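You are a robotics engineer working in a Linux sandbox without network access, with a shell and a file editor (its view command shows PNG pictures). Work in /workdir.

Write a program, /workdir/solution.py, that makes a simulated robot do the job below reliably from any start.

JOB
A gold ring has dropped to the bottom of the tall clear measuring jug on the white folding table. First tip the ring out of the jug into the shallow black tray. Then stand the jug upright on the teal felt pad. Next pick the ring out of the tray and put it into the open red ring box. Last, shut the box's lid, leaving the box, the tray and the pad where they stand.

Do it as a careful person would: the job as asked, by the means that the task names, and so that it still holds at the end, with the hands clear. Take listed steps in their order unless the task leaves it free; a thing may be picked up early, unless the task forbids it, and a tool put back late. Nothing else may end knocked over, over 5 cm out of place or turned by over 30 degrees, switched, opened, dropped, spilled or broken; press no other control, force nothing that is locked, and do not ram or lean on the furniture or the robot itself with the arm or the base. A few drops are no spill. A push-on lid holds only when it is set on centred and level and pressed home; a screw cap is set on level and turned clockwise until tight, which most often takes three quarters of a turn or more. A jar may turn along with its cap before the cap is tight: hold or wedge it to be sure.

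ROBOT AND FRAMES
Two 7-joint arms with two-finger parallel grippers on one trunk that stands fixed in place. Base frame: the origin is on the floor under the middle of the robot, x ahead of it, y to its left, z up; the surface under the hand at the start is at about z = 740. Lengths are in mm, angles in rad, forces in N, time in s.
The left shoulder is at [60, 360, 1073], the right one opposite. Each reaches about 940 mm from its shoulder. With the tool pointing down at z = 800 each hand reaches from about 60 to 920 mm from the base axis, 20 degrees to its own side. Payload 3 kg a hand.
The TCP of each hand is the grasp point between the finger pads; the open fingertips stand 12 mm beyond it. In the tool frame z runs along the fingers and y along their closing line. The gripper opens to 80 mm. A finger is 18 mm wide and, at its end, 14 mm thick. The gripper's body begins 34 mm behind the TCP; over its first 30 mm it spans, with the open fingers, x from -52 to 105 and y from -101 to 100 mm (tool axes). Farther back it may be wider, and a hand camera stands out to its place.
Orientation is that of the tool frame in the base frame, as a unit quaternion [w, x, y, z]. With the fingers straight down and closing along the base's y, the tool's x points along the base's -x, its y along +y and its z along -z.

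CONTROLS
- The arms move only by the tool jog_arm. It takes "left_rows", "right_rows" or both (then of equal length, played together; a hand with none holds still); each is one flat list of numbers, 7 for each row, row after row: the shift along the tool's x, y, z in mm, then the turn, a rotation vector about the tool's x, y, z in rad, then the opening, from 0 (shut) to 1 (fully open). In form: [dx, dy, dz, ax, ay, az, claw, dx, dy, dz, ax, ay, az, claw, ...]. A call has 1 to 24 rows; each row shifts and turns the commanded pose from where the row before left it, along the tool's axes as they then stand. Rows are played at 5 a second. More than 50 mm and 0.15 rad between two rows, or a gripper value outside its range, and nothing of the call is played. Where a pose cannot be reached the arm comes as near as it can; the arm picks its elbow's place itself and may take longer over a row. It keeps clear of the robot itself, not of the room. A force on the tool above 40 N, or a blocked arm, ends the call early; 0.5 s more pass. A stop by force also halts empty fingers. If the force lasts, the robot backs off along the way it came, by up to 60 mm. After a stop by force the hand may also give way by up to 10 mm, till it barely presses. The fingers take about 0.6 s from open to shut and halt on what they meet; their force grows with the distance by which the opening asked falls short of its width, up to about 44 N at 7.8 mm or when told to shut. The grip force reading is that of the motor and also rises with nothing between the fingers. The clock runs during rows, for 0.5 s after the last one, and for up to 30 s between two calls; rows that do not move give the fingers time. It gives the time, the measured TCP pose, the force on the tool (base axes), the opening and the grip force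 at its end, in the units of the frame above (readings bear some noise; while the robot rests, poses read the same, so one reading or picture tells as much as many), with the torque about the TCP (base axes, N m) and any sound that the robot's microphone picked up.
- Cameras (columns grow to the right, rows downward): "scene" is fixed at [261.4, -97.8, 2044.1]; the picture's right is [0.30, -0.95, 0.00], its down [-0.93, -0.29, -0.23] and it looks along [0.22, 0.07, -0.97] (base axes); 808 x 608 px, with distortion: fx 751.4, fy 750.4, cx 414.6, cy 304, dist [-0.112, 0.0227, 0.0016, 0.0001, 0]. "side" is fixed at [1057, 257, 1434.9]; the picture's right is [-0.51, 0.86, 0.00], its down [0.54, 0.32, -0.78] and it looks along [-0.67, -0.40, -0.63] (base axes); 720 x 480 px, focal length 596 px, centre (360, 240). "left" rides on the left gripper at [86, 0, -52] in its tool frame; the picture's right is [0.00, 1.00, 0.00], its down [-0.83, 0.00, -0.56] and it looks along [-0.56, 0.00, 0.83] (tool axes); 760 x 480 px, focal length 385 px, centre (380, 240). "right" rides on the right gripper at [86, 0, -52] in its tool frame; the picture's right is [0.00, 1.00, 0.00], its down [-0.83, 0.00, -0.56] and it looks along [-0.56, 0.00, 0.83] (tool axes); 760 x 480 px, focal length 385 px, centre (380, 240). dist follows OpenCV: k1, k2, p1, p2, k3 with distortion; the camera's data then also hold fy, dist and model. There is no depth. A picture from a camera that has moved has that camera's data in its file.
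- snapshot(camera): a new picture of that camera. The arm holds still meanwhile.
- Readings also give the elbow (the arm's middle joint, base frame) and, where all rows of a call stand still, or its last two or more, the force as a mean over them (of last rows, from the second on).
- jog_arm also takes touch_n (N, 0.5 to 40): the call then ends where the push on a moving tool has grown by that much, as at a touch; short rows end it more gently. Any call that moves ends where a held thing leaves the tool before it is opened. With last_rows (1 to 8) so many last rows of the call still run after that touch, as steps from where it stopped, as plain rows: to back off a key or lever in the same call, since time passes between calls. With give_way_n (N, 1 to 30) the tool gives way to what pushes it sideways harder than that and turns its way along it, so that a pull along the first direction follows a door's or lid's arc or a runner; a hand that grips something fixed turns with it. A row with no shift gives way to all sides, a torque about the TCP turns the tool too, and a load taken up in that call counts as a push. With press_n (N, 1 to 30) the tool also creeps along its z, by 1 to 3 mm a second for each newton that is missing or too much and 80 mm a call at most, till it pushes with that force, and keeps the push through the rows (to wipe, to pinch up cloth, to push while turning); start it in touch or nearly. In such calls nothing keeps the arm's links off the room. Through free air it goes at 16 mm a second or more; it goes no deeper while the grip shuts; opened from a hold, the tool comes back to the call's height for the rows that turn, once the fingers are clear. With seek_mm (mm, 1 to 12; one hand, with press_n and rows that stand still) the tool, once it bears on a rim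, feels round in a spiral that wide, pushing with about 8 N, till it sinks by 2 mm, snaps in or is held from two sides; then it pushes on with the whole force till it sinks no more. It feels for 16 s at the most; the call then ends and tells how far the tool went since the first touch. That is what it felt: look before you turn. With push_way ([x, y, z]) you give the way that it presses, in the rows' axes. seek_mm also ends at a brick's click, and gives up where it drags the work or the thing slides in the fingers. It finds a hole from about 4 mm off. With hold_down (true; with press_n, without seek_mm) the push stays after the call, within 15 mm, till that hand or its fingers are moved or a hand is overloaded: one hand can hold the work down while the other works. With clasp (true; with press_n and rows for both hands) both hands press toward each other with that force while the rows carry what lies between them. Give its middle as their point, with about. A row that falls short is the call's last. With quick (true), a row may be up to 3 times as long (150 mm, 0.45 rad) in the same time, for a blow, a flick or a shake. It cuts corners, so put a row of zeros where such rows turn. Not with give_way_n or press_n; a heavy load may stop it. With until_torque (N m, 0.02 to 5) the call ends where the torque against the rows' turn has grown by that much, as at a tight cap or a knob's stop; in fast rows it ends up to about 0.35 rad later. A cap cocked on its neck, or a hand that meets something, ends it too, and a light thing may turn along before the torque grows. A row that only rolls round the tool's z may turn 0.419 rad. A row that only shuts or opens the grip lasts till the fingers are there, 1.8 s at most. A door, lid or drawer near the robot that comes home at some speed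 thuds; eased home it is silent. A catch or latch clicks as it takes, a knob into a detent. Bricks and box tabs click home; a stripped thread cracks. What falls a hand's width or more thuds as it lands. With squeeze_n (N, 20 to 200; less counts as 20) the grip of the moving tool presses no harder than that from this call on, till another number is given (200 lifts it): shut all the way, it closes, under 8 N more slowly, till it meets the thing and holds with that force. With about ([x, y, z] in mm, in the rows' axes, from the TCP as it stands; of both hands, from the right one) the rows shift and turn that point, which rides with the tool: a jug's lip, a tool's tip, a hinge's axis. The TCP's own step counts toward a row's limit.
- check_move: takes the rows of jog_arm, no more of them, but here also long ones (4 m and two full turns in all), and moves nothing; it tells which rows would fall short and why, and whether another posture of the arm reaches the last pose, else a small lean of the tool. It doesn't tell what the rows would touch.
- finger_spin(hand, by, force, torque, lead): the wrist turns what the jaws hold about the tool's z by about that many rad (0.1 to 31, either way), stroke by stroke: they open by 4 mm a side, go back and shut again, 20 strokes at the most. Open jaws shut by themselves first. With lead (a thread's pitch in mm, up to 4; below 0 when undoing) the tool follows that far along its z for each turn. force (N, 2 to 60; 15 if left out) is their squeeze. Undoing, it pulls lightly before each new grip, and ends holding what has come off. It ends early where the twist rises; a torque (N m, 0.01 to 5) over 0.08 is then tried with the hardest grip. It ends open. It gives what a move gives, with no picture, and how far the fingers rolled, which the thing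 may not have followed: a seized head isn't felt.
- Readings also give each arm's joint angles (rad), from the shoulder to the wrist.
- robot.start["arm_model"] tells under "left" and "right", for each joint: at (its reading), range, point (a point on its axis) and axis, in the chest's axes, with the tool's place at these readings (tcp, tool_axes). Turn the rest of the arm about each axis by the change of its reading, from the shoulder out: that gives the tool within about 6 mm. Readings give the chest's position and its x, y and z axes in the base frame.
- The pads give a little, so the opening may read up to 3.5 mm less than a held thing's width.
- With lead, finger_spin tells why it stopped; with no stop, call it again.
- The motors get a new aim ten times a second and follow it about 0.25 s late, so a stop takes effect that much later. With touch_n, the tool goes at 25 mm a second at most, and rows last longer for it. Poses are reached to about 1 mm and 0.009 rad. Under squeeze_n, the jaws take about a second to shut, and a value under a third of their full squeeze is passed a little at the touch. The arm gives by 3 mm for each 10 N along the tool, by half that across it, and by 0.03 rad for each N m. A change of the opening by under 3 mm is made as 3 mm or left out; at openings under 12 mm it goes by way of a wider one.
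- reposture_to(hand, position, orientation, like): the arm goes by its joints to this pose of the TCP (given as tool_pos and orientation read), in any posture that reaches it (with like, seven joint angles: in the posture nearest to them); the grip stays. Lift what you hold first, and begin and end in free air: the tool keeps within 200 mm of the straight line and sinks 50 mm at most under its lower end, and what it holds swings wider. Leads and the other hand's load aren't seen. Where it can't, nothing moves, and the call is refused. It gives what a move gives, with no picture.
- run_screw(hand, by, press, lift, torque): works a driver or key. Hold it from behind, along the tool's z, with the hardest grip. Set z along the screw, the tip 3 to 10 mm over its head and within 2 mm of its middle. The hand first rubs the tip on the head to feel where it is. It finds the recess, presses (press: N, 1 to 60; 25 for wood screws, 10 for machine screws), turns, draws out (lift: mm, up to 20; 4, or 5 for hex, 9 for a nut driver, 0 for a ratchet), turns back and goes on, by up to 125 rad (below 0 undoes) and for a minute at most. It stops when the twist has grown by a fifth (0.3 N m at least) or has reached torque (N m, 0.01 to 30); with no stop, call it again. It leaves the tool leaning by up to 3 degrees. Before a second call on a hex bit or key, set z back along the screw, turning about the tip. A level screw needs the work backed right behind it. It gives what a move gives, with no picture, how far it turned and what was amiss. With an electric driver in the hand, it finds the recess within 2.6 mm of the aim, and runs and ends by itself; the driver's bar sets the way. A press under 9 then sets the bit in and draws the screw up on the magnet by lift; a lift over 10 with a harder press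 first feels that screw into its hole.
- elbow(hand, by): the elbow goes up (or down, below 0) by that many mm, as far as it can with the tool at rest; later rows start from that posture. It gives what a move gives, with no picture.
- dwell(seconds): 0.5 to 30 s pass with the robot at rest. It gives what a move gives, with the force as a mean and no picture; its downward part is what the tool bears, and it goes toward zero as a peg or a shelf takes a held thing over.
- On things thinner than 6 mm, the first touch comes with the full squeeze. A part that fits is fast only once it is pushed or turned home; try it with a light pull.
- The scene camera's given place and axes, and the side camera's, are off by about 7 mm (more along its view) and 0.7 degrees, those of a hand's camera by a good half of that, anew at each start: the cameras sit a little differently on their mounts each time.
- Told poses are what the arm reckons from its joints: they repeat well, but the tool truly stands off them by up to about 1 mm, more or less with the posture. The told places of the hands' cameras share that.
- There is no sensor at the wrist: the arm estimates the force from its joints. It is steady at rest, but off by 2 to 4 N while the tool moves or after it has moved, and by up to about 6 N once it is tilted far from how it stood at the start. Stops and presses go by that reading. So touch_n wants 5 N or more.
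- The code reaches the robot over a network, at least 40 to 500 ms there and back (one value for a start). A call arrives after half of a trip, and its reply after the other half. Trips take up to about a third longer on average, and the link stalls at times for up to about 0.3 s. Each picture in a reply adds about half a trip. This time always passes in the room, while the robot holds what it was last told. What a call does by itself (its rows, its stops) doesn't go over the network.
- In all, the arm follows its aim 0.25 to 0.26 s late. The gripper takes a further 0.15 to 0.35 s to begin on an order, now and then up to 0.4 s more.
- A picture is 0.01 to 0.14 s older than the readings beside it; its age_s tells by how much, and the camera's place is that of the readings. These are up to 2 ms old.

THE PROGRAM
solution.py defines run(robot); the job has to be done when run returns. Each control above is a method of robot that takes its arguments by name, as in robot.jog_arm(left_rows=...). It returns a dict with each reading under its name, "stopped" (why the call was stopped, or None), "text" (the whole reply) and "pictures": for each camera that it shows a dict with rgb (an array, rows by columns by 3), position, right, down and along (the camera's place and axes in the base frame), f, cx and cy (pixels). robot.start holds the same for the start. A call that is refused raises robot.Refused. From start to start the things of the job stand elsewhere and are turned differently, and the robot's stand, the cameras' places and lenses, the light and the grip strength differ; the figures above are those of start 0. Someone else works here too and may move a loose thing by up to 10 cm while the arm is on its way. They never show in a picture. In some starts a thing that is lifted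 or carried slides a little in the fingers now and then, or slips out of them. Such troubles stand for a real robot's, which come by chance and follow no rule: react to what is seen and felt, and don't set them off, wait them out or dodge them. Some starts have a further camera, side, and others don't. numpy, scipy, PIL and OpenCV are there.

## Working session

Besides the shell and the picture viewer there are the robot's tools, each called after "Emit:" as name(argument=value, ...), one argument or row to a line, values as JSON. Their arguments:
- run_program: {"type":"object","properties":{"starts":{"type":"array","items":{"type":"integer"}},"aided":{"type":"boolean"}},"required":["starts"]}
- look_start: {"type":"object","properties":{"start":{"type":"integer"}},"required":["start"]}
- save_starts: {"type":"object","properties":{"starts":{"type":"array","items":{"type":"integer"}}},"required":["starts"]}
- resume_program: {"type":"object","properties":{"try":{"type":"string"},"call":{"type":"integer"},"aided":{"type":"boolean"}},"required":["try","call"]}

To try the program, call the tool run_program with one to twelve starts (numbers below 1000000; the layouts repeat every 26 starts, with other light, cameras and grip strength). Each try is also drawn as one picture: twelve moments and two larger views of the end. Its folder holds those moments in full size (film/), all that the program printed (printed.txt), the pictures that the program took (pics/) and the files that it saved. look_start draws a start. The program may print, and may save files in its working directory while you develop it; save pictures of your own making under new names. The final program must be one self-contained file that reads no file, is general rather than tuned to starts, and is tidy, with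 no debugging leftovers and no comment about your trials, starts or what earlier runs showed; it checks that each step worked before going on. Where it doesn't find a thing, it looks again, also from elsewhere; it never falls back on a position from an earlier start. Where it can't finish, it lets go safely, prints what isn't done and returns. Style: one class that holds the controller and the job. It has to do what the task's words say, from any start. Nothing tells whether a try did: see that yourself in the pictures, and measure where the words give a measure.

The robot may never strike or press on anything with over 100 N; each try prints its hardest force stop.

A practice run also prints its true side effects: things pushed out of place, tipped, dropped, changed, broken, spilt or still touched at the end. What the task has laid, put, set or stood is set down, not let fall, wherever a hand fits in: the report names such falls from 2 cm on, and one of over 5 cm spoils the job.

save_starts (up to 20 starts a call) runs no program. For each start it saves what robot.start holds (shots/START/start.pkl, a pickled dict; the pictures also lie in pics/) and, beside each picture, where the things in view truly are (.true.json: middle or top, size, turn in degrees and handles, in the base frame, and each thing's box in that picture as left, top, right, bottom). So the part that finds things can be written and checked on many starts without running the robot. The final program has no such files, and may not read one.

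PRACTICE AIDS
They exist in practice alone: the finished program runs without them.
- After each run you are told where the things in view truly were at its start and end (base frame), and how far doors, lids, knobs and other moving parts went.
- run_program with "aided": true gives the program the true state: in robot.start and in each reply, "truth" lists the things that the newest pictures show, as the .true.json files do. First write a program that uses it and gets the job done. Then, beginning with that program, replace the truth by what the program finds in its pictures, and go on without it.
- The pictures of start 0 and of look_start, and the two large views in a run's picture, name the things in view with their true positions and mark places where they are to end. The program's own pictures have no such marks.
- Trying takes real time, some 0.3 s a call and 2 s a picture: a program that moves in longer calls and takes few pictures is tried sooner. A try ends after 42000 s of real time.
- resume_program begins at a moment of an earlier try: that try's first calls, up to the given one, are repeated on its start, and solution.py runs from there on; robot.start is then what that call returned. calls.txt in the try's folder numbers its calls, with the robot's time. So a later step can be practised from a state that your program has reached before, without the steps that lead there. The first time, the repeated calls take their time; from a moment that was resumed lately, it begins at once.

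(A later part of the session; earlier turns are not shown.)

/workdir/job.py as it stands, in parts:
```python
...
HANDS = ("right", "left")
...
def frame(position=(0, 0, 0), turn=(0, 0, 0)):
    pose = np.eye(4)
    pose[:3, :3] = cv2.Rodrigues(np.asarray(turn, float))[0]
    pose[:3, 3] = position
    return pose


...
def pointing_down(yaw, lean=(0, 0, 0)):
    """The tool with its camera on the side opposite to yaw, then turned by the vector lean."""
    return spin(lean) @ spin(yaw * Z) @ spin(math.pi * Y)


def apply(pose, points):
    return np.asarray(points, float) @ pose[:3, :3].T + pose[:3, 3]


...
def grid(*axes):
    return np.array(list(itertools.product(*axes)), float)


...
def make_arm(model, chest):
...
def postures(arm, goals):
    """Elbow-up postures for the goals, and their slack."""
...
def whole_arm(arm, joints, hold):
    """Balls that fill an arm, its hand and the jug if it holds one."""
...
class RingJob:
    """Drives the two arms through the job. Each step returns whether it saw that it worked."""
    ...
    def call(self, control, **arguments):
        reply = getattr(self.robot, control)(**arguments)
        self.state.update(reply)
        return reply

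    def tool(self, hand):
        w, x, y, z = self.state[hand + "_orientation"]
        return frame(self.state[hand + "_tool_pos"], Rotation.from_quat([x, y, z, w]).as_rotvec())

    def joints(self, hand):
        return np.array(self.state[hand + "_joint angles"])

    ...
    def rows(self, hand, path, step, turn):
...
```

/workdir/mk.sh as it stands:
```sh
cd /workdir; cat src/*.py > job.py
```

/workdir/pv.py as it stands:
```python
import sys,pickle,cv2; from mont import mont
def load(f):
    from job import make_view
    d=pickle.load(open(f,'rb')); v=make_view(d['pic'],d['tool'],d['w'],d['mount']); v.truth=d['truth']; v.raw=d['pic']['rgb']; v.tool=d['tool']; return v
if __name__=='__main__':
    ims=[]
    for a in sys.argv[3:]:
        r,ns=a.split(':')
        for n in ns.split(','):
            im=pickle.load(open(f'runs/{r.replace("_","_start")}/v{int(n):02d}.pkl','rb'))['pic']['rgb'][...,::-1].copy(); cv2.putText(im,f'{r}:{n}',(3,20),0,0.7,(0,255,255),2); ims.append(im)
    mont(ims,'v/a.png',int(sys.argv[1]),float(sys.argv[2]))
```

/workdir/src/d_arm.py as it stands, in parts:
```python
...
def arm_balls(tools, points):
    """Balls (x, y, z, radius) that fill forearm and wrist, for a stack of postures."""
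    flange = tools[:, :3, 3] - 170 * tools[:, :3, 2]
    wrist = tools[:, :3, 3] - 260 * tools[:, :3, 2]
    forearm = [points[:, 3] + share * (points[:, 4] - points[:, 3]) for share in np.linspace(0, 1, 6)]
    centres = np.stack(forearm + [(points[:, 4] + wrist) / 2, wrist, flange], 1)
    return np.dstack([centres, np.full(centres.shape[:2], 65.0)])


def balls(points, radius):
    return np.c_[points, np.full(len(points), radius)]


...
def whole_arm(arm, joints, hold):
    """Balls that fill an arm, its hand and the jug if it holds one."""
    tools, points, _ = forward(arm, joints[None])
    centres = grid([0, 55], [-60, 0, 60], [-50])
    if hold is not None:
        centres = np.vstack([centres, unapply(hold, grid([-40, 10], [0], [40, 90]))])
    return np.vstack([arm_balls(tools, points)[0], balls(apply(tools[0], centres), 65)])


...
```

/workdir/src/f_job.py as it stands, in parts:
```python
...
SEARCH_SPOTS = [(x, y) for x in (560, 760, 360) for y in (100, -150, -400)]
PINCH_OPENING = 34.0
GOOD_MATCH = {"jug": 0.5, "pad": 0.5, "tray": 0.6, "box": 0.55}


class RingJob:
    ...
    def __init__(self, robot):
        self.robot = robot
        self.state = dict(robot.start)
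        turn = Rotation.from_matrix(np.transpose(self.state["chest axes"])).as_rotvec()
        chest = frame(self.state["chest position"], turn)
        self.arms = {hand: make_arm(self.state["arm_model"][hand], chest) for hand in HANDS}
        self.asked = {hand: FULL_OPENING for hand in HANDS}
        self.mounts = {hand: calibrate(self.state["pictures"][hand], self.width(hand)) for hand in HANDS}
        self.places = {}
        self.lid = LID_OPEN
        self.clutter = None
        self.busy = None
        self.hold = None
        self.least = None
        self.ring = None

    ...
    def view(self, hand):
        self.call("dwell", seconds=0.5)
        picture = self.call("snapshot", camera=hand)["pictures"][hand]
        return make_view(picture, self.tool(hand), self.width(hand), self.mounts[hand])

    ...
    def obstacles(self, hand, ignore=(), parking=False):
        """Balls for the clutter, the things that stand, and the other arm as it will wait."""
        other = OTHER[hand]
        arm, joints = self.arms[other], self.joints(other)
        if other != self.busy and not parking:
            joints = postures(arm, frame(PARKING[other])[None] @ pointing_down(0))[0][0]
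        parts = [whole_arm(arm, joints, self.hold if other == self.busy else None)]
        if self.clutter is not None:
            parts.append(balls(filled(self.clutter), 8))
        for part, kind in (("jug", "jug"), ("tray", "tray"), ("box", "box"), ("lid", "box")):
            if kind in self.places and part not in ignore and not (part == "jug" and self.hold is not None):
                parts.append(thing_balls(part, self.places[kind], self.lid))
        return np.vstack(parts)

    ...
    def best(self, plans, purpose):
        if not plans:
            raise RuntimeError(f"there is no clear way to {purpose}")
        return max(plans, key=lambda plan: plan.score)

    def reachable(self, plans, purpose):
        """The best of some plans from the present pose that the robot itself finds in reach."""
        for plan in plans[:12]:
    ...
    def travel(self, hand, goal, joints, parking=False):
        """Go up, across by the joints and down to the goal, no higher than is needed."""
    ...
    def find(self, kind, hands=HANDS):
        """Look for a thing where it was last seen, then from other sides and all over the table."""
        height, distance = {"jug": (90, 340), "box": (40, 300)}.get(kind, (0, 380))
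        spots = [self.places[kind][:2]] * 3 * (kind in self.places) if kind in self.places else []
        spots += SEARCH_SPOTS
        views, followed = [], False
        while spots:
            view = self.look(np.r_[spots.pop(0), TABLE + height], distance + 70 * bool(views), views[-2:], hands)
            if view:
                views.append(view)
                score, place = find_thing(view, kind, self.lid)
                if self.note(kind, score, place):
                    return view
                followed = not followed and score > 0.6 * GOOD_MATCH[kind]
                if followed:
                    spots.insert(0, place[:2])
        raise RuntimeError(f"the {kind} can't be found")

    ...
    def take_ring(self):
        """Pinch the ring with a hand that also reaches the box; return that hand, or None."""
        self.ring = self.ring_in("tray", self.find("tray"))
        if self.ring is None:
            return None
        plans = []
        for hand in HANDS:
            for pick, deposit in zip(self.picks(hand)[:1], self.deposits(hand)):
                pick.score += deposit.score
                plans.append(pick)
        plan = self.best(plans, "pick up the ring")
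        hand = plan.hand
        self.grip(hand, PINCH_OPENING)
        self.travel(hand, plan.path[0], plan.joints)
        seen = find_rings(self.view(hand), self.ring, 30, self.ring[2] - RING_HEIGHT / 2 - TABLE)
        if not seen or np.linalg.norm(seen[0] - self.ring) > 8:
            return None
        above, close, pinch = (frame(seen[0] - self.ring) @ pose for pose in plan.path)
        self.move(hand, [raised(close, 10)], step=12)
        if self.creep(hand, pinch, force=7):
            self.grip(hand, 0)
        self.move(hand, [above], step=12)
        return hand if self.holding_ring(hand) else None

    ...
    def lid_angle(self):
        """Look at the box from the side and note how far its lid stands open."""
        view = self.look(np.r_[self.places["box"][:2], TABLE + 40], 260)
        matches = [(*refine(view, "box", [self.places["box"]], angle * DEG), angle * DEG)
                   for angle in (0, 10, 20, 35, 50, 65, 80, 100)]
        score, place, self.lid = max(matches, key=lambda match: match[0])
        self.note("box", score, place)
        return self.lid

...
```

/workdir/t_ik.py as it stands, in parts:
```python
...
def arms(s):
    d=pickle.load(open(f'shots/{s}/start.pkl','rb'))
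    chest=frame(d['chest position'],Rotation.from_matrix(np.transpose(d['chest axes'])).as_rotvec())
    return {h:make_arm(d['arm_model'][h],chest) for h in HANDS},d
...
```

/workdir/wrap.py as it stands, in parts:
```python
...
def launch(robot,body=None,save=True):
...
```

View /workdir/start0/pics/000_side.png

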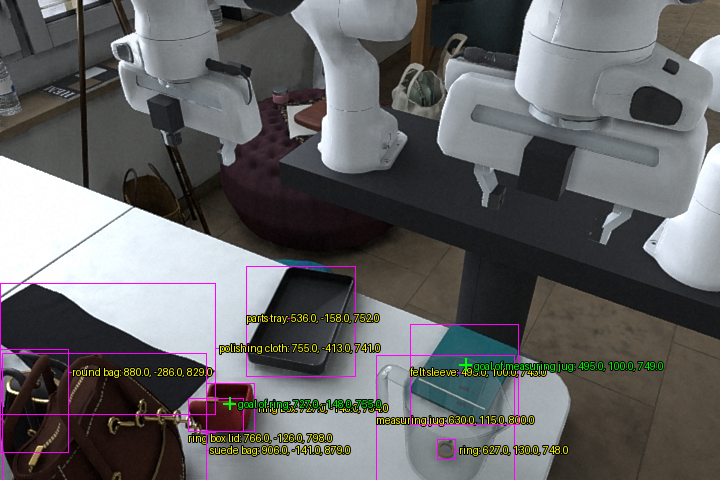

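View /workdir/start0/pics/000_scene.png

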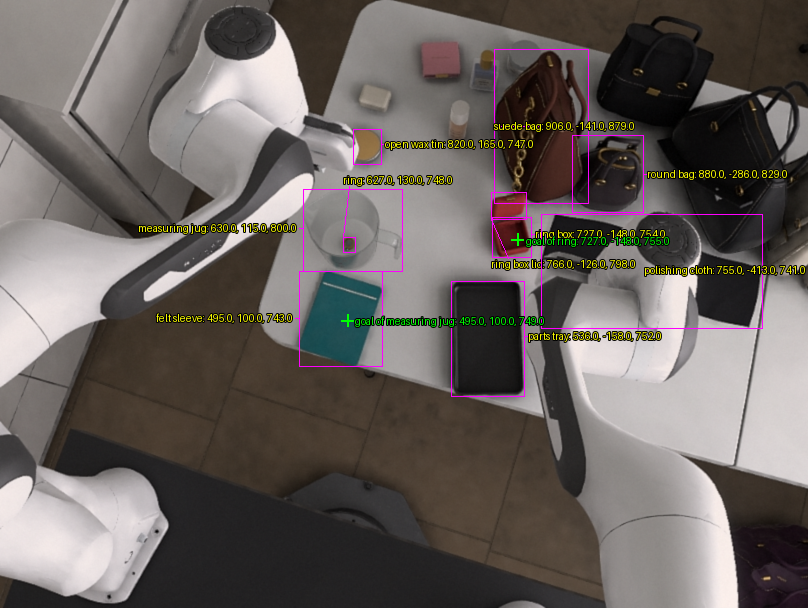

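```bash
cd /workdir && cat > solution.py <<'E'
import sys; sys.path.insert(0,'/workdir')
import numpy as np, job
from job import *
def run(robot):
    J=RingJob.__new__(RingJob); J.robot=robot; J.state=dict(robot.start)
    import pickle
    st=pickle.load(open('/workdir/shots/8/start.pkl','rb'))
    turn=Rotation.from_matrix(np.transpose(st["chest axes"])).as_rotvec(); chest=frame(st["chest position"],turn)
    J.arms={h:make_arm(st['arm_model'][h],chest) for h in HANDS}; J.asked={h:80. for h in HANDS}
    f=open('log.txt','w'); rng=np.random.default_rng(0); arm=J.arms['left']
    obs=whole_arm(J.arms['right'],J.joints('right'),None); print(obs.round(),file=f)
    home=J.tool('left'); q0=J.joints('left'); rec=[]
    def go(P,q):
        x,y,z,w=Rotation.from_matrix(P[:3,:3]).as_quat().tolist()
        J.call('reposture_to',hand='left',position=P[:3,3].tolist(),orientation=[w,x,y,z],like=q.tolist())
    n=0
    while n<45:
        P=frame((rng.uniform(450,750),rng.uniform(-100,250),rng.uniform(1020,1250)))@pointing_down(rng.uniform(0,6.28),rng.normal(0,.3,3)*(1,1,0))
        q,s=postures(arm,P[None])
        if s[0]<0.1: continue
        b=whole_arm(arm,q[0],None); g=(np.linalg.norm(b[:,None,:3]-obs[:,:3],axis=-1)-130).min()
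        if g<0 or g>200: continue
        n+=1
        txt=robot.check_move(left_rows=sum(J.rows('left',[P],400,0.8),[]))['text']
        try: go(P,q[0]); ok=1
        except robot.Refused as e: ok=0
        print(n,P[:3,3].round(),q[0].round(1),'gap',round(g),'ok',ok,txt[:130],file=f,flush=True)
        if ok: go(home,q0)
E
```

```text
(no output)
```

Emit:
resume_program(
  try="012_start8",
  call=33,
)

```text
start 8: the program ran to its end; ended at 360 s after 134 calls; force stops 0; side effects: none; picture: runs/013_start8/film.png
truly, at the start (base frame, mm): measuring jug middle [630.0, 115.0, 800.0], turned -90.0 degrees; parts tray middle [546.0, -197.0, 752.0], turned 168.0 degrees; felt sleeve middle [495.0, 100.0, 743.0], turned -90.0 degrees; ring middle [627.0, 130.0, 748.0], turned -90.0 degrees; ring box middle [823.0, 42.0, 754.0], turned -118.0 degrees; ring box lid middle [863.0, 21.0, 798.0], turned to 100.0 degrees (shut 0.0, open 100.0); open wax tin middle [820.0, 165.0, 747.0], turned -90.0 degrees; suede bag middle [906.0, -141.0, 879.0], turned -150.0 degrees; round bag middle [880.0, -286.0, 829.0], turned -80.0 degrees; polishing cloth middle [755.0, -413.0, 741.0], its own corners [[683.0, -213.0, 741.0], [700.0, -610.0, 742.0], [818.0, -611.0, 741.0], [801.0, -214.0, 741.0]], 100% lying open
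truly, at the end (base frame, mm): measuring jug middle [630.0, 115.0, 800.0], turned -90.0 degrees; parts tray middle [546.0, -197.0, 752.0], turned 168.0 degrees; felt sleeve middle [495.0, 100.0, 743.0], turned -90.0 degrees; ring middle [627.0, 130.0, 748.0], turned -90.0 degrees; ring box middle [823.0, 42.0, 754.0], turned -118.0 degrees; ring box lid middle [863.0, 21.0, 798.0], turned to 100.0 degrees (shut 0.0, open 100.0); foundation bottle cap middle [900.0, 5.0, 828.0], turned -90.0 degrees; foundation bottle middle [900.0, 5.0, 787.0], turned -90.0 degrees; open wax tin middle [820.0, 165.0, 747.0], turned -90.0 degrees; suede bag middle [906.0, -141.0, 879.0], turned -150.0 degrees; wax sponge middle [920.0, 175.0, 753.0]; round bag middle [880.0, -286.0, 829.0], turned -80.0 degrees; perfume bottle cap middle [1020.0, -12.0, 827.0], turned -80.0 degrees; perfume bottle middle [1020.0, -12.0, 785.0], turned -80.0 degrees; tall chest top right drawer middle [430.0, 984.0, 1230.0], slid to 0.0 (shut 0.0, open 281.0); powder compact lid middle [1039.0, 80.0, 755.0], turned to -0.0 degrees (shut 0.0, open 115.0)
truly, parts that move: ring box lid turns from 0 (shut) to 100 (open) degrees: 100 at the start, 100 to 100 on the way, 100 at the end; powder compact lid turns from 0 (shut) to 115 (open) degrees: -0 at the start, -0 to -0 on the way, -0 at the end; tall chest top right drawer slides from 0 (shut) to 281 (open) mm: 0 at the start, 0 to 0 on the way, 0 at the end
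```

```bash
cd /workdir && head -15 runs/013_start8/log.txt; tail -n 45 runs/013_start8/log.txt | awk '{print}' | sed 's/left hand would fall short//' | sort -t'p' -k2 -n | cut -c1-200
```

```text
[[ 287. -298. 1300.   65.]
 [ 341. -265. 1253.   65.]
 [ 395. -232. 1207.   65.]
 [ 450. -200. 1160.   65.]
 [ 504. -167. 1114.   65.]
 [ 558. -134. 1067.   65.]
 [ 598. -166. 1073.   65.]
 [ 639. -197. 1078.   65.]
 [ 637. -133. 1014.   65.]
 [ 696.  -47.  930.   65.]
 [ 636.  -48.  930.   65.]
 [ 576.  -49.  930.   65.]
 [ 696.  -86.  891.   65.]
 [ 636.  -87.  891.   65.]
 [ 576.  -88.  891.   65.]]
24 [ 625.   67. 1079.] [ 0.3  0.5  0.2  1.4 -0.   1.6  1. ] gap 16 ok 1 every row is in reach
25 [ 743.  -62. 1124.] [ 0.3  0.7  0.4  1.1 -0.3  1.  -3.1] gap 17 ok 1 : row 4 (row 4: joint 7 at its end (1 is at the shoulder); short by 88.0 mm and 0.297 rad; another postu
12 [ 608.   83. 1040.] [ 0.2  0.3  0.4  1.7 -0.4  1.3  0.6] gap 21 ok 0 : row 2 (row 2: the arm would meet the other arm; short by 25.0 mm and 0.017 rad; no clear posture reach
37 [ 510.   51. 1138.] [0.3 0.2 0.2 1.6 0.3 1.7 1.7] gap 29 ok 1 every row is in reach
8 [ 594.  -19. 1204.] [ 0.2  0.1  0.5  1.7 -0.3  1.1  0.3] gap 38 ok 1 every row is in reach
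9 [4.870e+02 1.000e+00 1.155e+03] [ 0.  -0.3  0.6  2.2  0.3  0.7 -2.3] gap 40 ok 1 every row is in reach
34 [ 595.  -36. 1243.] [ 0.3  0.3  0.6  1.4 -0.6  1.4  0.2] gap 44 ok 1 every row is in reach
41 [ 626.  -60. 1174.] [0.2 0.5 0.4 1.2 0.2 1.4 0.6] gap 45 ok 1 every row is in reach
15 [ 469.  154. 1040.] [ 0.2 -0.1  0.5  2.3 -0.7  1.3 -2.8] gap 50 ok 1 : row 4 (row 4: joint 2, 7 at its end (1 is at the shoulder); short by 25.0 mm and 0.14 rad; another pos
39 [ 575.   35. 1161.] [ 0.4  0.5  0.3  1.1 -0.   2.  -1.5] gap 64 ok 1 every row is in reach
26 [ 451.   13. 1248.] [-0.9 -0.7  1.2  1.7  0.5  1.6  2. ] gap 65 ok 1 every row is in reach
19 [ 676.   54. 1155.] [ 0.3  0.4  0.3  1.3 -0.3  1.4  1.4] gap 67 ok 1 every row is in reach
42 [ 486.   49. 1163.] [ 0.5 -0.4  0.1  2.4  0.1  0.6 -3.4] gap 71 ok 1 : row 3 (row 3: joint 7 at its end (1 is at the shoulder); short by 12.0 mm and 0.052 rad; another postu
35 [ 700.  128. 1077.] [ 0.3  0.6  0.3  1.2 -0.4  1.6  0.1] gap 76 ok 1 every row is in reach
3 [ 543.   70. 1225.] [ 0.2 -0.   0.6  1.8 -0.6  1.4  0.4] gap 77 ok 1 every row is in reach
23 [ 491.    9. 1185.] [ 0.1  0.2  0.4  1.7  0.6  1.7 -0.2] gap 86 ok 1 every row is in reach
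13 [ 743.  106. 1094.] [ 0.4  0.5  0.   1.3 -0.3  1.2  1.7] gap 91 ok 1 every row is in reach
45 [ 670.   84. 1127.] [0.4 0.6 0.  1.  0.1 1.8 1.8] gap 91 ok 1 every row is in reach
43 [ 675.  134. 1119.] [ 0.2  0.2  0.3  1.8 -0.5  0.9  1.6] gap 94 ok 1 every row is in reach
31 [ 608.   24. 1167.] [ 0.2  0.2  0.3  1.6 -0.   1.2 -1.5] gap 97 ok 1 every row is in reach
14 [ 631.  237. 1037.] [ 0.3  0.3  0.2  1.9 -0.9  1.4 -2.3] gap 98 ok 1 : row 4 (row 4: joint 2, 7 at its end (1 is at the shoulder); short by 75.0 mm and 0.559 rad; another po
32 [ 541.   91. 1161.] [ 0.  -0.2  0.5  2.  -0.1  1.1 -1.9] gap 102 ok 1 every row is in reach
36 [ 634.   13. 1185.] [ 0.1  0.2  0.4  1.6  0.4  1.1 -2.9] gap 105 ok 1 : row 4 (row 4: joint 7 at its end (1 is at the shoulder); short by 127.0 mm and 0.646 rad; another post
22 [ 622.   38. 1248.] [ 0.2  0.   0.4  1.7 -0.2  1.   0.2] gap 106 ok 1 every row is in reach
4 [ 700.  175. 1075.] [ 0.1  0.2  0.3  1.9 -0.5  0.8 -0.1] gap 111 ok 1 every row is in reach
18 [ 663.   99. 1210.] [-1.1 -0.5  1.4  2.1 -0.8  0.2 -1.7] gap 116 ok 1 every row is in reach
38 [ 602.  108. 1186.] [0.3 0.5 0.1 1.  0.3 2.1 1.4] gap 117 ok 1 every row is in reach
5 [ 585.  179. 1073.] [ 0.1 -0.1  0.3  2.3  0.1  0.6  0.6] gap 120 ok 1 every row is in reach
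16 [ 596.   48. 1222.] [0.2 0.3 0.2 1.3 0.3 1.6 1. ] gap 122 ok 1 every row is in reach
20 [ 709.   98. 1131.] [ 0.1  0.4  0.3  1.5  0.1  1.1 -0.3] gap 126 ok 1 every row is in reach
44 [ 725.  163. 1083.] [ 0.1  0.3  0.2  1.7 -0.1  0.9 -0.1] gap 126 ok 1 every row is in reach
29 [ 623.   97. 1235.] [ 0.2  0.3  0.4  1.3 -0.3  1.7 -3.3] gap 128 ok 1 : row 4 (row 4: joint 7 at its end (1 is at the shoulder); short by 20.0 mm and 0.087 rad; another postu
40 [ 671.  178. 1155.] [ 0.2  0.1  0.2  1.7 -0.5  1.1  1.4] gap 138 ok 1 every row is in reach
2 [ 656.  128. 1178.] [ 0.   0.4  0.4  1.3 -0.   1.6 -3.4] gap 139 ok 1 : row 4 (row 4: joint 7 at its end (1 is at the shoulder); short by 22.0 mm and 0.105 rad; another postu
10 [ 574.  186. 1164.] [ 0.2  0.3  0.3  1.4 -0.3  1.9  0.2] gap 145 ok 1 every row is in reach
30 [ 602.  185. 1070.] [0.1 0.2 0.1 1.8 0.4 1.4 0.6] gap 145 ok 1 every row is in reach
1 [ 487.  135. 1169.] [-0.  -0.4  0.5  2.2  0.1  1.1 -2. ] gap 146 ok 1 every row is in reach
28 [ 626.  157. 1140.] [ 0.1  0.4  0.2  1.4  0.1  1.7 -3. ] gap 146 ok 1 : row 4 (row 4: joint 7 at its end (1 is at the shoulder); short by 51.0 mm and 0.314 rad; another postu
33 [ 578.  195. 1039.] [-0.   0.   0.3  2.1  0.3  1.  -0.7] gap 146 ok 1 every row is in reach
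6 [ 639.  225. 1121.] [ 0.2  0.   0.2  2.  -0.8  1.1  0.5] gap 151 ok 1 every row is in reach
7 [ 588.  165. 1134.] [ 0.1 -0.1  0.2  2.1  0.2  1.  -2.7] gap 154 ok 1 every row is in reach
27 [ 717.  121. 1102.] [-0.1  0.3  0.3  1.8  1.   0.9 -3.4] gap 158 ok 1 every row is in reach
11 [ 553.  248. 1093.] [ 0.2  0.  -0.   1.9  0.   1.4  1.3] gap 171 ok 1 every row is in reach
21 [ 454.  150. 1185.] [ 0.1 -0.2  0.2  2.   0.4  1.6 -2. ] gap 178 ok 1 every row is in reach
17 [ 745.  195. 1118.] [ 0.   0.5  0.2  1.4  0.2  1.3 -0. ] gap 195 ok 1 every row is in reach
```

```bash
cd /workdir && python3 - <<'E'
p='src/f_job.py'; s=open(p).read()
s=s.replace("""        parts = [whole_arm(arm, joints, self.hold if other == self.busy else None)]
""","""        parts = [whole_arm(arm, joints, self.hold if other == self.busy else None) + (0, 0, 0, ARM_MARGIN)]
""")
s=s.replace("PINCH_OPENING = 34.0\n","PINCH_OPENING = 34.0\nARM_MARGIN = 45.0\n")
s=s.replace("        self.least = None\n","")
s=s.replace("""        if not plans:
            return None
        plan = max(plans, key=lambda plan: plan.score)
        self.travel(plan.hand, plan.path[0], plan.joints)
        return self.view(plan.hand)
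""","""        for plan in sorted(plans, key=lambda plan: -plan.score)[:20:4]:
            try:
                self.travel(plan.hand, plan.path[0], plan.joints)
            except self.robot.Refused:
                continue
            return self.view(plan.hand)
        return None
""")
s=s.replace("""        spots = [self.places[kind][:2]] * 3 * (kind in self.places) if kind in self.places else []
""","""        spots = [self.places[kind][:2]] * 3 if kind in self.places else []
""")
open(p,'w').write(s)
E
sh mk.sh; cat > stub.py <<'E'
import sys; sys.path.insert(0,'/workdir')
import wrap
def run(robot): wrap.launch(robot)
E
cp stub.py solution.py
cat > lg.sh <<'E'
# compact log view: sh lg.sh 014_1 [from-pattern]
f=runs/$(echo $1 | sed 's/_/_start/')/log.txt
awk -v p="${2:-== survey}" 'index($0,p){on=1} on' $f | grep -v '^ *File\|^    \|~~~\|^$\|^During\|^Traceback' | cut -c1-${3:-220}
E
```

```text
(no output)
```

Emit:
run_program(
  starts=[1,8],
  aided=true,
)

```text
start 1: the program ran to its end; ended at 286 s after 174 calls; force stops 0; side effects: none; picture: runs/014_start1/film.png
truly, at the start (base frame, mm): measuring jug middle [680.0, 115.0, 800.0], turned -90.0 degrees; parts tray middle [583.0, -333.0, 752.0], turned -43.0 degrees; felt sleeve middle [545.0, 100.0, 743.0], turned -90.0 degrees; ring middle [677.0, 130.0, 748.0], turned -90.0 degrees; ring box middle [762.0, -54.0, 754.0], turned 156.0 degrees; ring box lid middle [744.0, -96.0, 798.0], turned to 100.0 degrees (shut 0.0, open 100.0)
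truly, at the end (base frame, mm): measuring jug middle [535.0, 106.0, 806.0], turned 134.0 degrees; parts tray middle [583.0, -333.0, 752.0], turned -43.0 degrees; felt sleeve middle [545.0, 100.0, 743.0], turned -90.0 degrees; ring middle [761.0, -55.0, 755.0], turned -142.0 degrees; ring box middle [759.0, -57.0, 754.0], turned 155.0 degrees; ring box lid middle [759.0, -57.0, 777.0], turned to -0.0 degrees (shut 0.0, open 100.0); foundation bottle cap middle [950.0, 5.0, 828.0], turned -90.0 degrees; foundation bottle middle [950.0, 5.0, 787.0], turned -90.0 degrees; open wax tin middle [870.0, 165.0, 747.0], turned -90.0 degrees; suede bag middle [956.0, -141.0, 879.0], turned -150.0 degrees; wax sponge middle [970.0, 175.0, 753.0]; perfume bottle cap middle [1070.0, -12.0, 827.0], turned -80.0 degrees; perfume bottle middle [1070.0, -12.0, 785.0], turned -80.0 degrees; round bag middle [930.0, -286.0, 829.0], turned -80.0 degrees; powder compact lid middle [1089.0, 80.0, 755.0], turned to -0.0 degrees (shut 0.0, open 115.0); powder compact middle [1090.0, 80.0, 745.0], turned -70.0 degrees
truly, parts that move: ring box lid turns from 0 (shut) to 100 (open) degrees: 100 at the start, -0 to 100 on the way, -0 at the end; powder compact lid turns from 0 (shut) to 115 (open) degrees: -0 at the start, -0 to -0 on the way, -0 at the end
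Not done: shut the lid

start 8: the program ran to its end; ended at 208 s after 102 calls; force stops 0; side effects: none; picture: runs/014_start8/film.png
truly, at the start (base frame, mm): measuring jug middle [630.0, 115.0, 800.0], turned -90.0 degrees; parts tray middle [546.0, -197.0, 752.0], turned 168.0 degrees; felt sleeve middle [495.0, 100.0, 743.0], turned -90.0 degrees; ring middle [627.0, 130.0, 748.0], turned -90.0 degrees; ring box middle [823.0, 42.0, 754.0], turned -118.0 degrees; ring box lid middle [863.0, 21.0, 798.0], turned to 100.0 degrees (shut 0.0, open 100.0); open wax tin middle [820.0, 165.0, 747.0], turned -90.0 degrees; suede bag middle [906.0, -141.0, 879.0], turned -150.0 degrees; round bag middle [880.0, -286.0, 829.0], turned -80.0 degrees; polishing cloth middle [755.0, -413.0, 741.0], its own corners [[683.0, -213.0, 741.0], [700.0, -610.0, 742.0], [818.0, -611.0, 741.0], [801.0, -214.0, 741.0]], 100% lying open
truly, at the end (base frame, mm): measuring jug middle [510.0, 92.0, 806.0], turned -31.0 degrees; parts tray middle [546.0, -197.0, 752.0], turned 168.0 degrees; felt sleeve middle [495.0, 100.0, 743.0], turned -90.0 degrees; ring middle [549.0, -210.0, 753.0], turned 76.0 degrees; ring box middle [823.0, 42.0, 754.0], turned -118.0 degrees; ring box lid middle [863.0, 21.0, 798.0], turned to 100.0 degrees (shut 0.0, open 100.0); polishing cloth middle [755.0, -413.0, 741.0], its own corners [[683.0, -213.0, 741.0], [700.0, -610.0, 742.0], [818.0, -611.0, 741.0], [801.0, -214.0, 741.0]], 100% lying open; round bag middle [880.0, -286.0, 829.0], turned -80.0 degrees; suede bag middle [906.0, -141.0, 879.0], turned -150.0 degrees; foundation bottle cap middle [900.0, 5.0, 828.0], turned -90.0 degrees; foundation bottle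 middle [900.0, 5.0, 787.0], turned -90.0 degrees
truly, parts that move: ring box lid turns from 0 (shut) to 100 (open) degrees: 100 at the start, 100 to 100 on the way, 100 at the end; powder compact lid turns from 0 (shut) to 115 (open) degrees: -0 at the start, -0 to -0 on the way, -0 at the end
Not done: put the ring into the box
```

```bash
cd /workdir && sh lg.sh 014_1 | head -120
```

```text
   == survey True t=38 cpu=10
   plan take the jug: right #36 gap 38 score 52 q [0.1, 0.7, 0.3, 1.7, 0.9, 0.7, 1.2]
32 49s jog r [645.6, -200.1, 1247.9] w 66.0 Fz -1.5
33 52s rep r [682.0, -12.7, 894.9] w 66.0 Fz 0.8
34 55s rep l [594.4, 129.2, 1078.8] w 80.1 Fz 0.2
   v11 jug 0.52 err [0.8, 0.0, -1.8]
37 61s rep l [379.8, 559.8, 1149.4] w 80.1 Fz 1.5
38 65s jog r [678.1, 36.7, 845.1] w 66.0 Fz 0.4
39 67s jog r [678.1, 36.6, 845.2] w 21.8 Fz 0.4
   == take_jug True t=67 cpu=12
   plan tip the jug over the tray: right #34 gap 37 score 51
41 73s jog r [646.6, -92.1, 931.5] w 21.8 Fz -3.1 jug[595, -71, 859, -5, 33] ring[584, -77, 789, 19, 33]
42 77s jog r [622.6, -189.6, 963.0] w 21.8 Fz -2.7 jug[617, -214, 875, 76, 45] ring[638, -215, 805, 84, 45]
43 reposture_to REFUSED it found no way there; nothing moved [[295.05, -171.63, 1130.0], [-0.0, 0.86, -0.0, 0.52], [-0.35, -1.18, 1.43, 2.2, 0.26, 0.67, -2.04]]
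44 80s rep l [441.3, 197.2, 1326.2] w 80.1 Fz 2.3
45 reposture_to REFUSED it found no way there; nothing moved [[295.05, -171.63, 1130.0], [-0.0, 0.86, -0.0, 0.52], [-0.35, -1.18, 1.43, 2.2, 0.26, 0.67, -2.04]]
46 82s rep l [377.5, -15.3, 1286.4] w 80.1 Fz 0.3 ring[637, -215, 805, 82, 45]
47 reposture_to REFUSED it found no way there; nothing moved [[295.05, -171.63, 1130.0], [-0.0, 0.86, -0.0, 0.52], [-0.35, -1.18, 1.43, 2.2, 0.26, 0.67, -2.04]]
48 reposture_to REFUSED it found no way there; nothing moved [[306.06, -140.3, 1060.0], [-0.03, 0.69, -0.5, 0.52], [-0.36, -0.98, 1.69, 2.33, 1.89, -0.0, 1.76]]
49 86s rep l [324.7, -161.6, 1176.0] w 80.1 Fz 0.5
50 reposture_to REFUSED it found no way there; nothing moved [[306.06, -140.3, 1060.0], [-0.03, 0.69, -0.5, 0.52], [-0.36, -0.98, 1.69, 2.33, 1.89, -0.0, 1.76]]
51 88s rep l [311.3, -172.1, 1125.3] w 80.1 Fz 1.6 ring[636, -215, 805, 80, 45]
52 reposture_to REFUSED it found no way there; nothing moved [[306.06, -140.3, 1060.0], [-0.03, 0.69, -0.5, 0.52], [-0.36, -0.98, 1.69, 2.33, 1.89, -0.0, 1.76]]
53 reposture_to REFUSED it found no way there; nothing moved [[323.38, -235.64, 1060.0], [-0.0, 0.86, -0.0, 0.52], [-0.58, -1.27, 1.61, 1.99, 0.35, 0.65, -1.98]]
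54 reposture_to REFUSED it found no way there; nothing moved [[300.29, -228.53, 1096.43], [0.44, 0.55, 0.71, 0.1], [-0.45, -1.12, 1.56, 2.15, 0.88, 0.43, -0.53]]
55 reposture_to REFUSED it found no way there; nothing moved [[301.93, -207.08, 1115.24], [0.43, 0.15, 0.87, -0.19], [-0.39, -1.05, 1.53, 2.23, 1.15, 0.31, 0.2]]
56 90s jog l [308.9, -168.1, 1130.3] w 80.1 Fz 0.8
57 95s rep l [245.6, -122.0, 1130.2] w 80.1 Fz 0.1 ring[634, -215, 805, 76, 45]
58 96s jog l [256.2, -149.1, 1101.4] w 80.1 Fz 1.2 SHORT
   v12 tray 0.81 err [0.4, 0.0, 0.7]
61 99s jog l [246.0, -122.0, 1129.3] w 80.1 Fz 1.7
62 103s rep l [379.9, 560.6, 1150.3] w 80.1 Fz 1.2 ring[633, -215, 804, 73, 45]
63 106s jog r [594.5, -293.5, 931.5] w 21.8 Fz -2.0 jug[607, -254, 850, 98, 88] ring[627, -208, 796, -27, 94]
64 111s jog r [571.2, -379.4, 899.1] w 21.8 Fz -0.3 jug[593, -303, 854, -107, 121] ring[591, -327, 747, -174, 175]
65 114s jog r [622.2, -191.1, 962.3] w 21.8 Fz -3.3 jug[617, -215, 874, 76, 45]
66 reposture_to REFUSED it found no way there; nothing moved [[295.09, -170.3, 1130.0], [-0.0, 0.86, -0.0, 0.52], [-0.34, -1.18, 1.43, 2.2, 0.25, 0.67, -2.04]]
67 117s rep l [441.4, 198.2, 1326.5] w 80.1 Fz 1.9
68 reposture_to REFUSED it found no way there; nothing moved [[295.09, -170.3, 1130.0], [-0.0, 0.86, -0.0, 0.52], [-0.34, -1.18, 1.43, 2.2, 0.25, 0.67, -2.04]]
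69 119s rep l [377.2, -14.3, 1286.8] w 80.1 Fz 1.6
70 reposture_to REFUSED it found no way there; nothing moved [[295.09, -170.3, 1130.0], [-0.0, 0.86, -0.0, 0.52], [-0.34, -1.18, 1.43, 2.2, 0.25, 0.67, -2.04]]
71 reposture_to REFUSED it found no way there; nothing moved [[292.26, -87.98, 1130.0], [0.21, 0.82, 0.32, 0.43], [-0.21, -1.42, 1.32, 2.45, 0.79, 0.7, -1.72]]
72 121s rep l [317.5, -69.8, 1208.8] w 80.1 Fz 1.0
73 reposture_to REFUSED it found no way there; nothing moved [[292.26, -87.98, 1130.0], [0.21, 0.82, 0.32, 0.43], [-0.21, -1.42, 1.32, 2.45, 0.79, 0.7, -1.72]]
74 122s rep l [298.9, -83.5, 1168.8] w 80.1 Fz 1.5
75 reposture_to REFUSED it found no way there; nothing moved [[292.26, -87.98, 1130.0], [0.21, 0.82, 0.32, 0.43], [-0.21, -1.42, 1.32, 2.45, 0.79, 0.7, -1.72]]
76 reposture_to REFUSED it found no way there; nothing moved [[323.48, -234.29, 1060.0], [-0.0, 0.86, -0.0, 0.52], [-0.58, -1.27, 1.61, 2.0, 0.34, 0.65, -1.98]]
77 reposture_to REFUSED it found no way there; nothing moved [[309.12, -163.44, 1129.6], [0.1, 0.85, 0.16, 0.5], [-0.38, -1.25, 1.42, 2.21, 0.41, 0.67, -1.79]]
78 124s rep l [303.7, -124.3, 1152.9] w 80.1 Fz 0.7
79 reposture_to REFUSED it found no way there; nothing moved [[309.12, -163.44, 1129.6], [0.1, 0.85, 0.16, 0.5], [-0.38, -1.25, 1.42, 2.21, 0.41, 0.67, -1.79]]
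80 reposture_to REFUSED it found no way there; nothing moved [[306.13, -138.97, 1060.0], [-0.03, 0.69, -0.5, 0.52], [-0.36, -0.98, 1.69, 2.33, 1.9, -0.0, 1.75]]
81 128s rep l [292.8, -179.7, 1103.5] w 80.1 Fz 1.7
82 reposture_to REFUSED it found no way there; nothing moved [[306.13, -138.97, 1060.0], [-0.03, 0.69, -0.5, 0.52], [-0.36, -0.98, 1.69, 2.33, 1.9, -0.0, 1.75]]
83 reposture_to REFUSED it found no way there; nothing moved [[298.8, -170.68, 1087.68], [0.29, -0.28, 0.82, -0.4], [-0.34, -1.02, 1.6, 2.33, 1.5, 0.15, 0.91]]
84 reposture_to REFUSED it found no way there; nothing moved [[323.48, -234.29, 1060.0], [-0.0, 0.86, -0.0, 0.52], [-0.58, -1.27, 1.61, 2.0, 0.34, 0.65, -1.98]]
85 reposture_to REFUSED it found no way there; nothing moved [[298.39, -219.56, 1082.56], [0.37, 0.71, 0.53, 0.27], [-0.44, -1.16, 1.56, 2.16, 0.72, 0.48, -0.95]]
86 reposture_to REFUSED it found no way there; nothing moved [[292.94, -203.23, 1094.47], [0.45, 0.5, 0.74, 0.07], [-0.38, -1.11, 1.53, 2.25, 0.91, 0.39, -0.44]]
87 reposture_to REFUSED it found no way there; nothing moved [[337.93, -150.68, 990.0], [0.23, 0.83, 0.07, 0.51], [-0.5, -1.33, 1.85, 2.33, 1.37, 0.02, -2.42]]
88 reposture_to REFUSED it found no way there; nothing moved [[309.44, -175.7, 1050.54], [0.47, 0.66, 0.55, 0.21], [-0.4, -1.19, 1.68, 2.33, 1.23, 0.16, -1.17]]
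89 reposture_to REFUSED it found no way there; nothing moved [[299.37, -180.03, 1078.35], [0.49, 0.47, 0.74, 0.04], [-0.36, -1.12, 1.59, 2.33, 1.17, 0.23, -0.55]]
90 131s jog l [282.3, -155.7, 1130.9] w 80.1 Fz -0.3
91 134s rep l [464.2, 223.6, 1129.7] w 80.1 Fz 2.2
92 136s jog l [560.1, 191.7, 1028.7] w 80.1 Fz 0.8
   v13 tray 0.34 err [-89.2, 441.8, 43.0]
95 140s rep l [525.2, 20.9, 1068.6] w 80.1 Fz 2.1
   v14 tray 0.71 err [1.2, -2.2, -0.3]
   v14 rings [[0.1, 1.2, 1.0]]
98 144s rep l [380.0, 560.2, 1149.8] w 80.1 Fz 1.8
   == empty_jug True t=144 cpu=15
   plan bring the jug to the pad: right #42 gap 50 score 68
100 149s jog r [477.3, 162.0, 897.3] w 21.8 Fz -1.7 jug[533, 108, 847, 135, 4]
101 150s jog r [477.3, 162.7, 871.1] w 21.8 Fz -1.2 jug[533, 108, 821, 135, 4]
102 153s jog r [478.0, 162.3, 851.7] w 21.8 Fz -0.7 jug[535, 105, 806, 135, 0] STOP stopped in row 7 (right hand): the force on the tool changed by as much as was asked; the 
103 154s jog r [477.5, 163.2, 851.3] w 21.8 Fz 0.5 STOP stopped in row 2 (right hand): the force on the tool changed by as much as was asked; the 
104 155s jog r [478.7, 162.6, 851.4] w 59.8 Fz -0.3
105 158s jog r [444.3, 196.7, 900.9] w 59.8 Fz -1.2
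106 160s jog r [393.5, 122.9, 989.8] w 59.8 Fz -2.1
107 162s rep r [500.8, 171.5, 1078.0] w 59.8 Fz -1.9
   v15 jug 0.71 err [2.2, -1.4, 0.0]
   v15 pad 0.66 err [1.4, 0.8, -0.2]
   == stand_jug True t=163 cpu=16
110 167s rep r [630.2, -255.6, 1029.0] w 59.8 Fz -2.6
   v16 tray 0.79 err [1.2, 0.2, -0.2]
   v16 rings [[0.5, 1.5, 1.0]]
   plan pick up the ring: right #125 gap 27 score 103 q [0.1, 0.4, 0.0, 2.3, 0.0, 0.5, -0.4]
113 173s jog r [630.3, -255.6, 1028.9] w 33.9 Fz -3.2
114 175s rep r [591.5, -325.8, 813.3] w 33.9 Fz -0.5
   v17 rings [[0.6, 4.0, 1.0]]
117 178s jog r [592.0, -322.7, 783.4] w 33.9 Fz -2.0
118 180s jog r [591.0, -323.3, 758.3] w 33.9 Fz -1.5
119 181s jog r [590.9, -323.2, 758.3] w 26.4 Fz -1.6 ring[590, -325, 747, -176, 175]
120 183s jog r [590.8, -322.9, 813.2] w 26.4 Fz -1.8 ring[590, -325, 802, -176, 175]
   == take_ring right t=183 cpu=19
   plan bring the ring to the box: right #397 gap 10 score 32 q [0.5, 0.9, -0.0, 1.3, -0.1, 0.9, -0.6]
121 185s jog r [568.1, -324.8, 859.8] w 26.4 Fz -1.7 ring[567, -326, 848, -176, 175]
122 188s rep r [753.0, -27.7, 860.1] w 26.4 Fz -0.8 ring[755, -30, 849, -140, 166]
123 189s jog r [755.5, -26.3, 854.4] w 26.4 Fz -0.6 ring[757, -29, 843, -140, 166]
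   lid 100 v18 box 0.72 err [-0.2, -0.0, -0.2]
126 192s jog r [756.7, -48.9, 810.0] w 26.4 Fz 0.3 ring[759, -52, 799, -140, 166]
127 194s jog r [761.4, -49.6, 785.5] w 26.4 Fz -0.4 ring[763, -52, 774, -141, 166]
128 196s jog r [761.1, -49.7, 785.4] w 33.2 Fz -0.5 ring[762, -53, 755, -143, 175] box[760, -55, 754, 154, 0] lid[740, -95, 798, 100, 0]
129 198s jog r [757.8, -27.6, 854.1] w 33.2 Fz -0.3
130 200s rep r [721.5, 16.0, 989.2] w 33.2 Fz -1.1
   v19 box 0.80 err [1.2, 1.0, -0.7]
   v19 rings [[-0.4, 3.1, 1.0]]
   == box_ring True t=201 cpu=21
   plan shut the lid: right #151 gap 40 score 74 q [0.4, 0.7, -0.0, 1.6, -0.1, 0.8, 1.0]
133 207s jog r [721.2, 16.4, 988.9] w 0.0 Fz -1.1
134 211s rep r [739.8, -101.9, 884.7] w 0.0 Fz -1.5
   lid 100 v20 box 0.69 err [-0.8, 1.0, 0.6]
137 214s jog r [739.1, -102.2, 854.1] w 0.0 Fz 0.0
138 220s jog r [776.0, -23.1, 811.8] w 0.0 Fz 1.3 lid[758, -58, 784, 12, 0]
139 222s jog r [766.9, -49.0, 819.9] w 0.0 Fz -1.1
140 224s jog r [768.3, -48.5, 799.9] w 0.0 Fz -0.5 ring[761, -55, 755, -143, 175] lid[759, -56, 777, 0, 0] STOP stopped in row 8 (right hand): the force on the tool changed by as much as was asked; the  HEARD thud
141 226s jog r [767.7, -49.0, 799.8] w 0.0 Fz -0.6 box[758, -56, 754, 154, 0] STOP stopped in row 3 (right hand): the force on the tool changed by as much as was asked; the 
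142 227s jog r [766.4, -49.2, 869.2] w 0.0 Fz -0.5
143 229s jog r [766.6, -49.1, 869.4] w 79.6 Fz -0.4
144 233s rep r [721.0, 12.0, 949.0] w 79.6 Fz -1.5
   lid 0 v21 box 0.85 err [0.8, -1.0, 0.1]
   lid 10 v21 box 0.86 err [0.4, 0.6, 1.1]
   lid 20 v21 box 0.75 err [0.4, 2.4, 1.1]
```

```bash
cd /workdir && sh lg.sh 014_8 "== stand_jug"
```

```text
   == stand_jug True t=141 cpu=15
71 145s rep r [467.6, -151.8, 1028.4] w 59.8 Fz 1.0
   v17 tray 0.73 err [3.6, 1.8, -0.6]
   v17 rings [[4.2, 2.0, -5.0]]
   plan pick up the ring: left #35 gap 21 score 114 q [0.6, 1.0, 0.4, 1.2, -0.4, 1.0, -1.1]
74 149s jog l [380.0, 559.8, 1149.8] w 34.2 Fz -2.0
75 152s rep r [380.1, -560.6, 1150.3] w 59.8 Fz -0.6
76 156s rep l [552.7, -208.2, 813.5] w 34.2 Fz -0.2
   v18 rings [[-4.0, -3.5, -5.0]]
   == take_ring None t=157 cpu=17
   == box_ring False t=157 cpu=17
79 161s rep l [379.6, 560.1, 1150.4] w 34.2 Fz -1.3
80 164s rep r [504.0, -115.7, 1028.7] w 59.8 Fz 0.2
   v19 tray 0.59 err [1.4, -8.6, -0.7]
83 170s rep r [547.4, -305.7, 1099.1] w 59.8 Fz 0.9
   v20 tray 0.79 err [-0.8, 1.2, -0.8]
   v20 rings [[-1.0, 6.2, -5.0]]
   plan pick up the ring: left #35 gap 19 score 112 q [0.6, 1.0, 0.4, 1.3, -0.4, 1.0, -1.1]
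86 174s jog l [379.9, 560.1, 1150.4] w 34.2 Fz -1.8
87 178s rep r [379.6, -560.0, 1149.9] w 59.8 Fz 0.6
88 181s rep l [547.9, -204.4, 813.6] w 34.2 Fz -2.2
   v21 rings [[-3.3, -3.8, -5.0]]
   == take_ring None t=182 cpu=20
   == box_ring False t=182 cpu=20
91 187s rep l [379.8, 559.9, 1150.0] w 34.2 Fz -0.3
92 190s rep r [499.1, -116.5, 1028.2] w 59.8 Fz 0.4
   v22 tray 0.59 err [1.2, -8.6, -0.6]
95 196s rep r [546.9, -306.1, 1099.2] w 59.8 Fz -2.1
   v23 tray 0.79 err [-1.2, 0.6, -0.8]
   v23 rings [[-1.5, 5.9, -5.0]]
   plan pick up the ring: left #35 gap 19 score 112 q [0.6, 1.0, 0.4, 1.3, -0.5, 1.0, -1.1]
98 200s jog l [380.0, 560.0, 1150.0] w 34.2 Fz -0.5
99 203s rep r [379.8, -560.7, 1149.8] w 59.8 Fz -0.6
100 207s rep l [547.4, -204.6, 813.4] w 34.2 Fz 0.7
   v24 rings [[-3.5, -3.8, -5.0]]
   == take_ring None t=208 cpu=23
   == box_ring False t=208 cpu=23
```

```bash
cd /workdir && python3 pv.py 3 0.7 014_8:17,18,19 014_1:17,18,21 && python3 - <<'E'
import pickle
for f in('runs/014_start8/v18.pkl','runs/014_start1/v17.pkl'):
    print(pickle.load(open(f,'rb'))['truth']['ring'])
E
```

```text
{'name': 'ring', 'centre': [549.0, -210.0, 753.0], 'size': [24.0, 26.0, 8.0], 'yaw': 76.0, 'tilt': 90, 'foot_top_z': [737.0, 770.0]}
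{'name': 'ring', 'centre': [591.0, -327.0, 747.0], 'size': [24.0, 26.0, 8.0], 'yaw': -174.0, 'tilt': 175, 'foot_top_z': [742.0, 752.0]}
```

View /workdir/v/a.png

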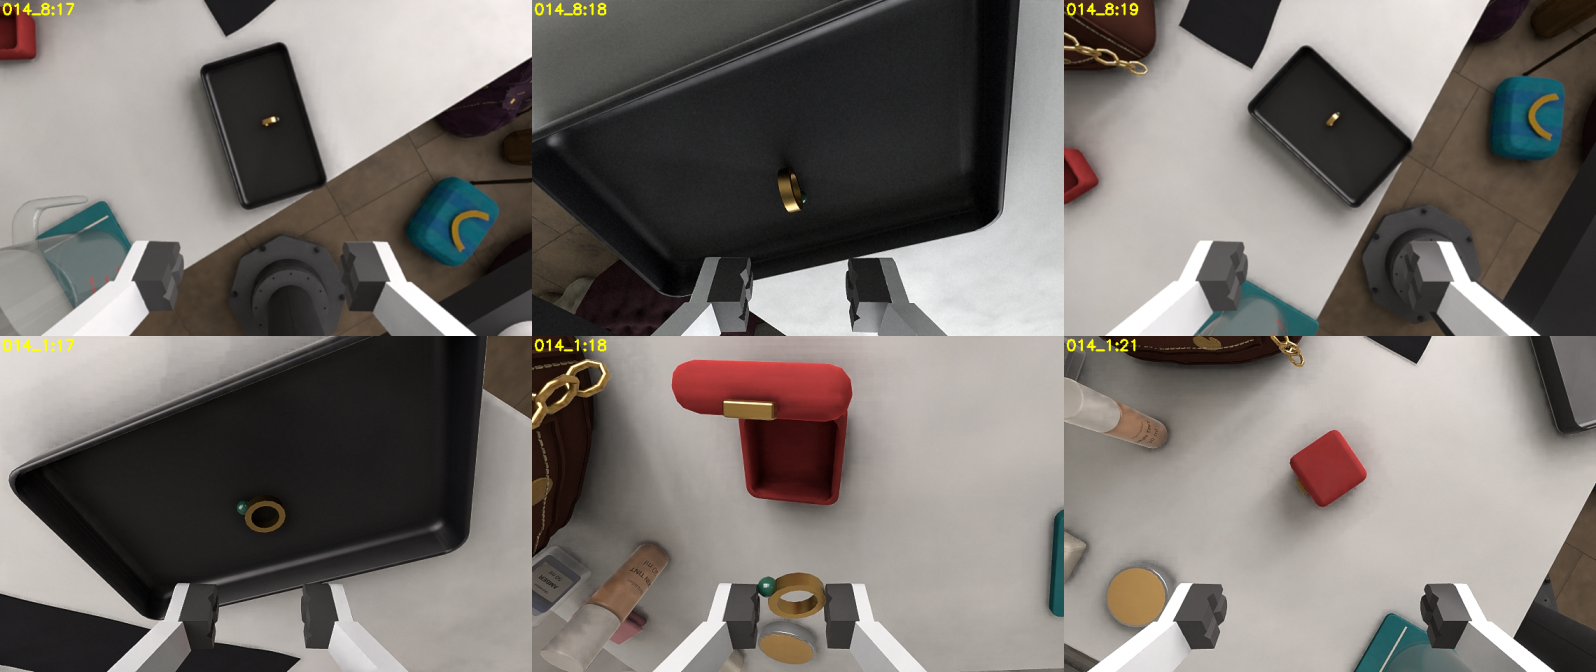

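```bash
cd /workdir
python3 - <<'E'
p='src/d_arm.py'; s=open(p).read()
s=s.replace('''    """Balls (x, y, z, radius) that fill forearm and wrist, for a stack of postures."""''','''    """Balls (x, y, z, radius) that fill upper arm, forearm and wrist, for a stack of postures."""''')
s=s.replace('''    centres = np.stack(forearm + [(points[:, 4] + wrist) / 2, wrist, flange], 1)''','''    upper = [points[:, 1] + share * (points[:, 3] - points[:, 1]) for share in (0.35, 0.7)]
    centres = np.stack(upper + forearm + [(points[:, 4] + wrist) / 2, wrist, flange], 1)''')
s=s.replace('''    return np.vstack([arm_balls(tools, points)[0], balls(apply(tools[0], centres), 65)])''','''    column = np.linspace(points[0, 1], points[0, 1] - 280 * Z, 4)
    return np.vstack([arm_balls(tools, points)[0], balls(apply(tools[0], centres), 65), balls(column, 85)])''')
open(p,'w').write(s)
p='src/f_job.py'; s=open(p).read()
s=s.replace('''        self.asked = {hand: FULL''','''        self.chest = balls(apply(chest, grid([130], np.arange(-450, 451, 75), [-45])), 110)
        self.asked = {hand: FULL''')
s=s.replace('''+ (0, 0, 0, ARM_MARGIN)]''','''+ (0, 0, 0, ARM_MARGIN), self.chest]''')
s=s.replace("for angle in (0, 10, 20, 35, 50, 65, 80, 100)]","for angle in (0, 25, 45, 65, 85, 100)]")
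s=s.replace("PINCH_OPENING = 34.0","PINCH_OPENING = 42.0")
s=s.replace("np.linalg.norm(seen[0] - self.ring) > 8","np.linalg.norm(seen[0] - self.ring) > 14")
open(p,'w').write(s)
E
sh mk.sh; python3 - <<'E'
import pickle,numpy as np
st=pickle.load(open('/workdir/shots/8/start.pkl','rb')); print(np.round(st['arm_model']['left']['point']), st['arm_model']['left']['range'])
E
```

```text
[[ 60. 360.   0.]
 [ 60. 360.   0.]
 [ 31. 363. 315.]
 [112. 350. 322.]
 [474. 292. 180.]
 [474. 292. 180.]
 [561. 278.  73.]] [[-2.86234, 2.86234], [-1.72788, 1.72788], [-2.86234, 2.86234], [0.10472, 3.03687], [-2.86234, 2.86234], [-0.57596, 3.12414], [-3.64774, 2.07694]]
```

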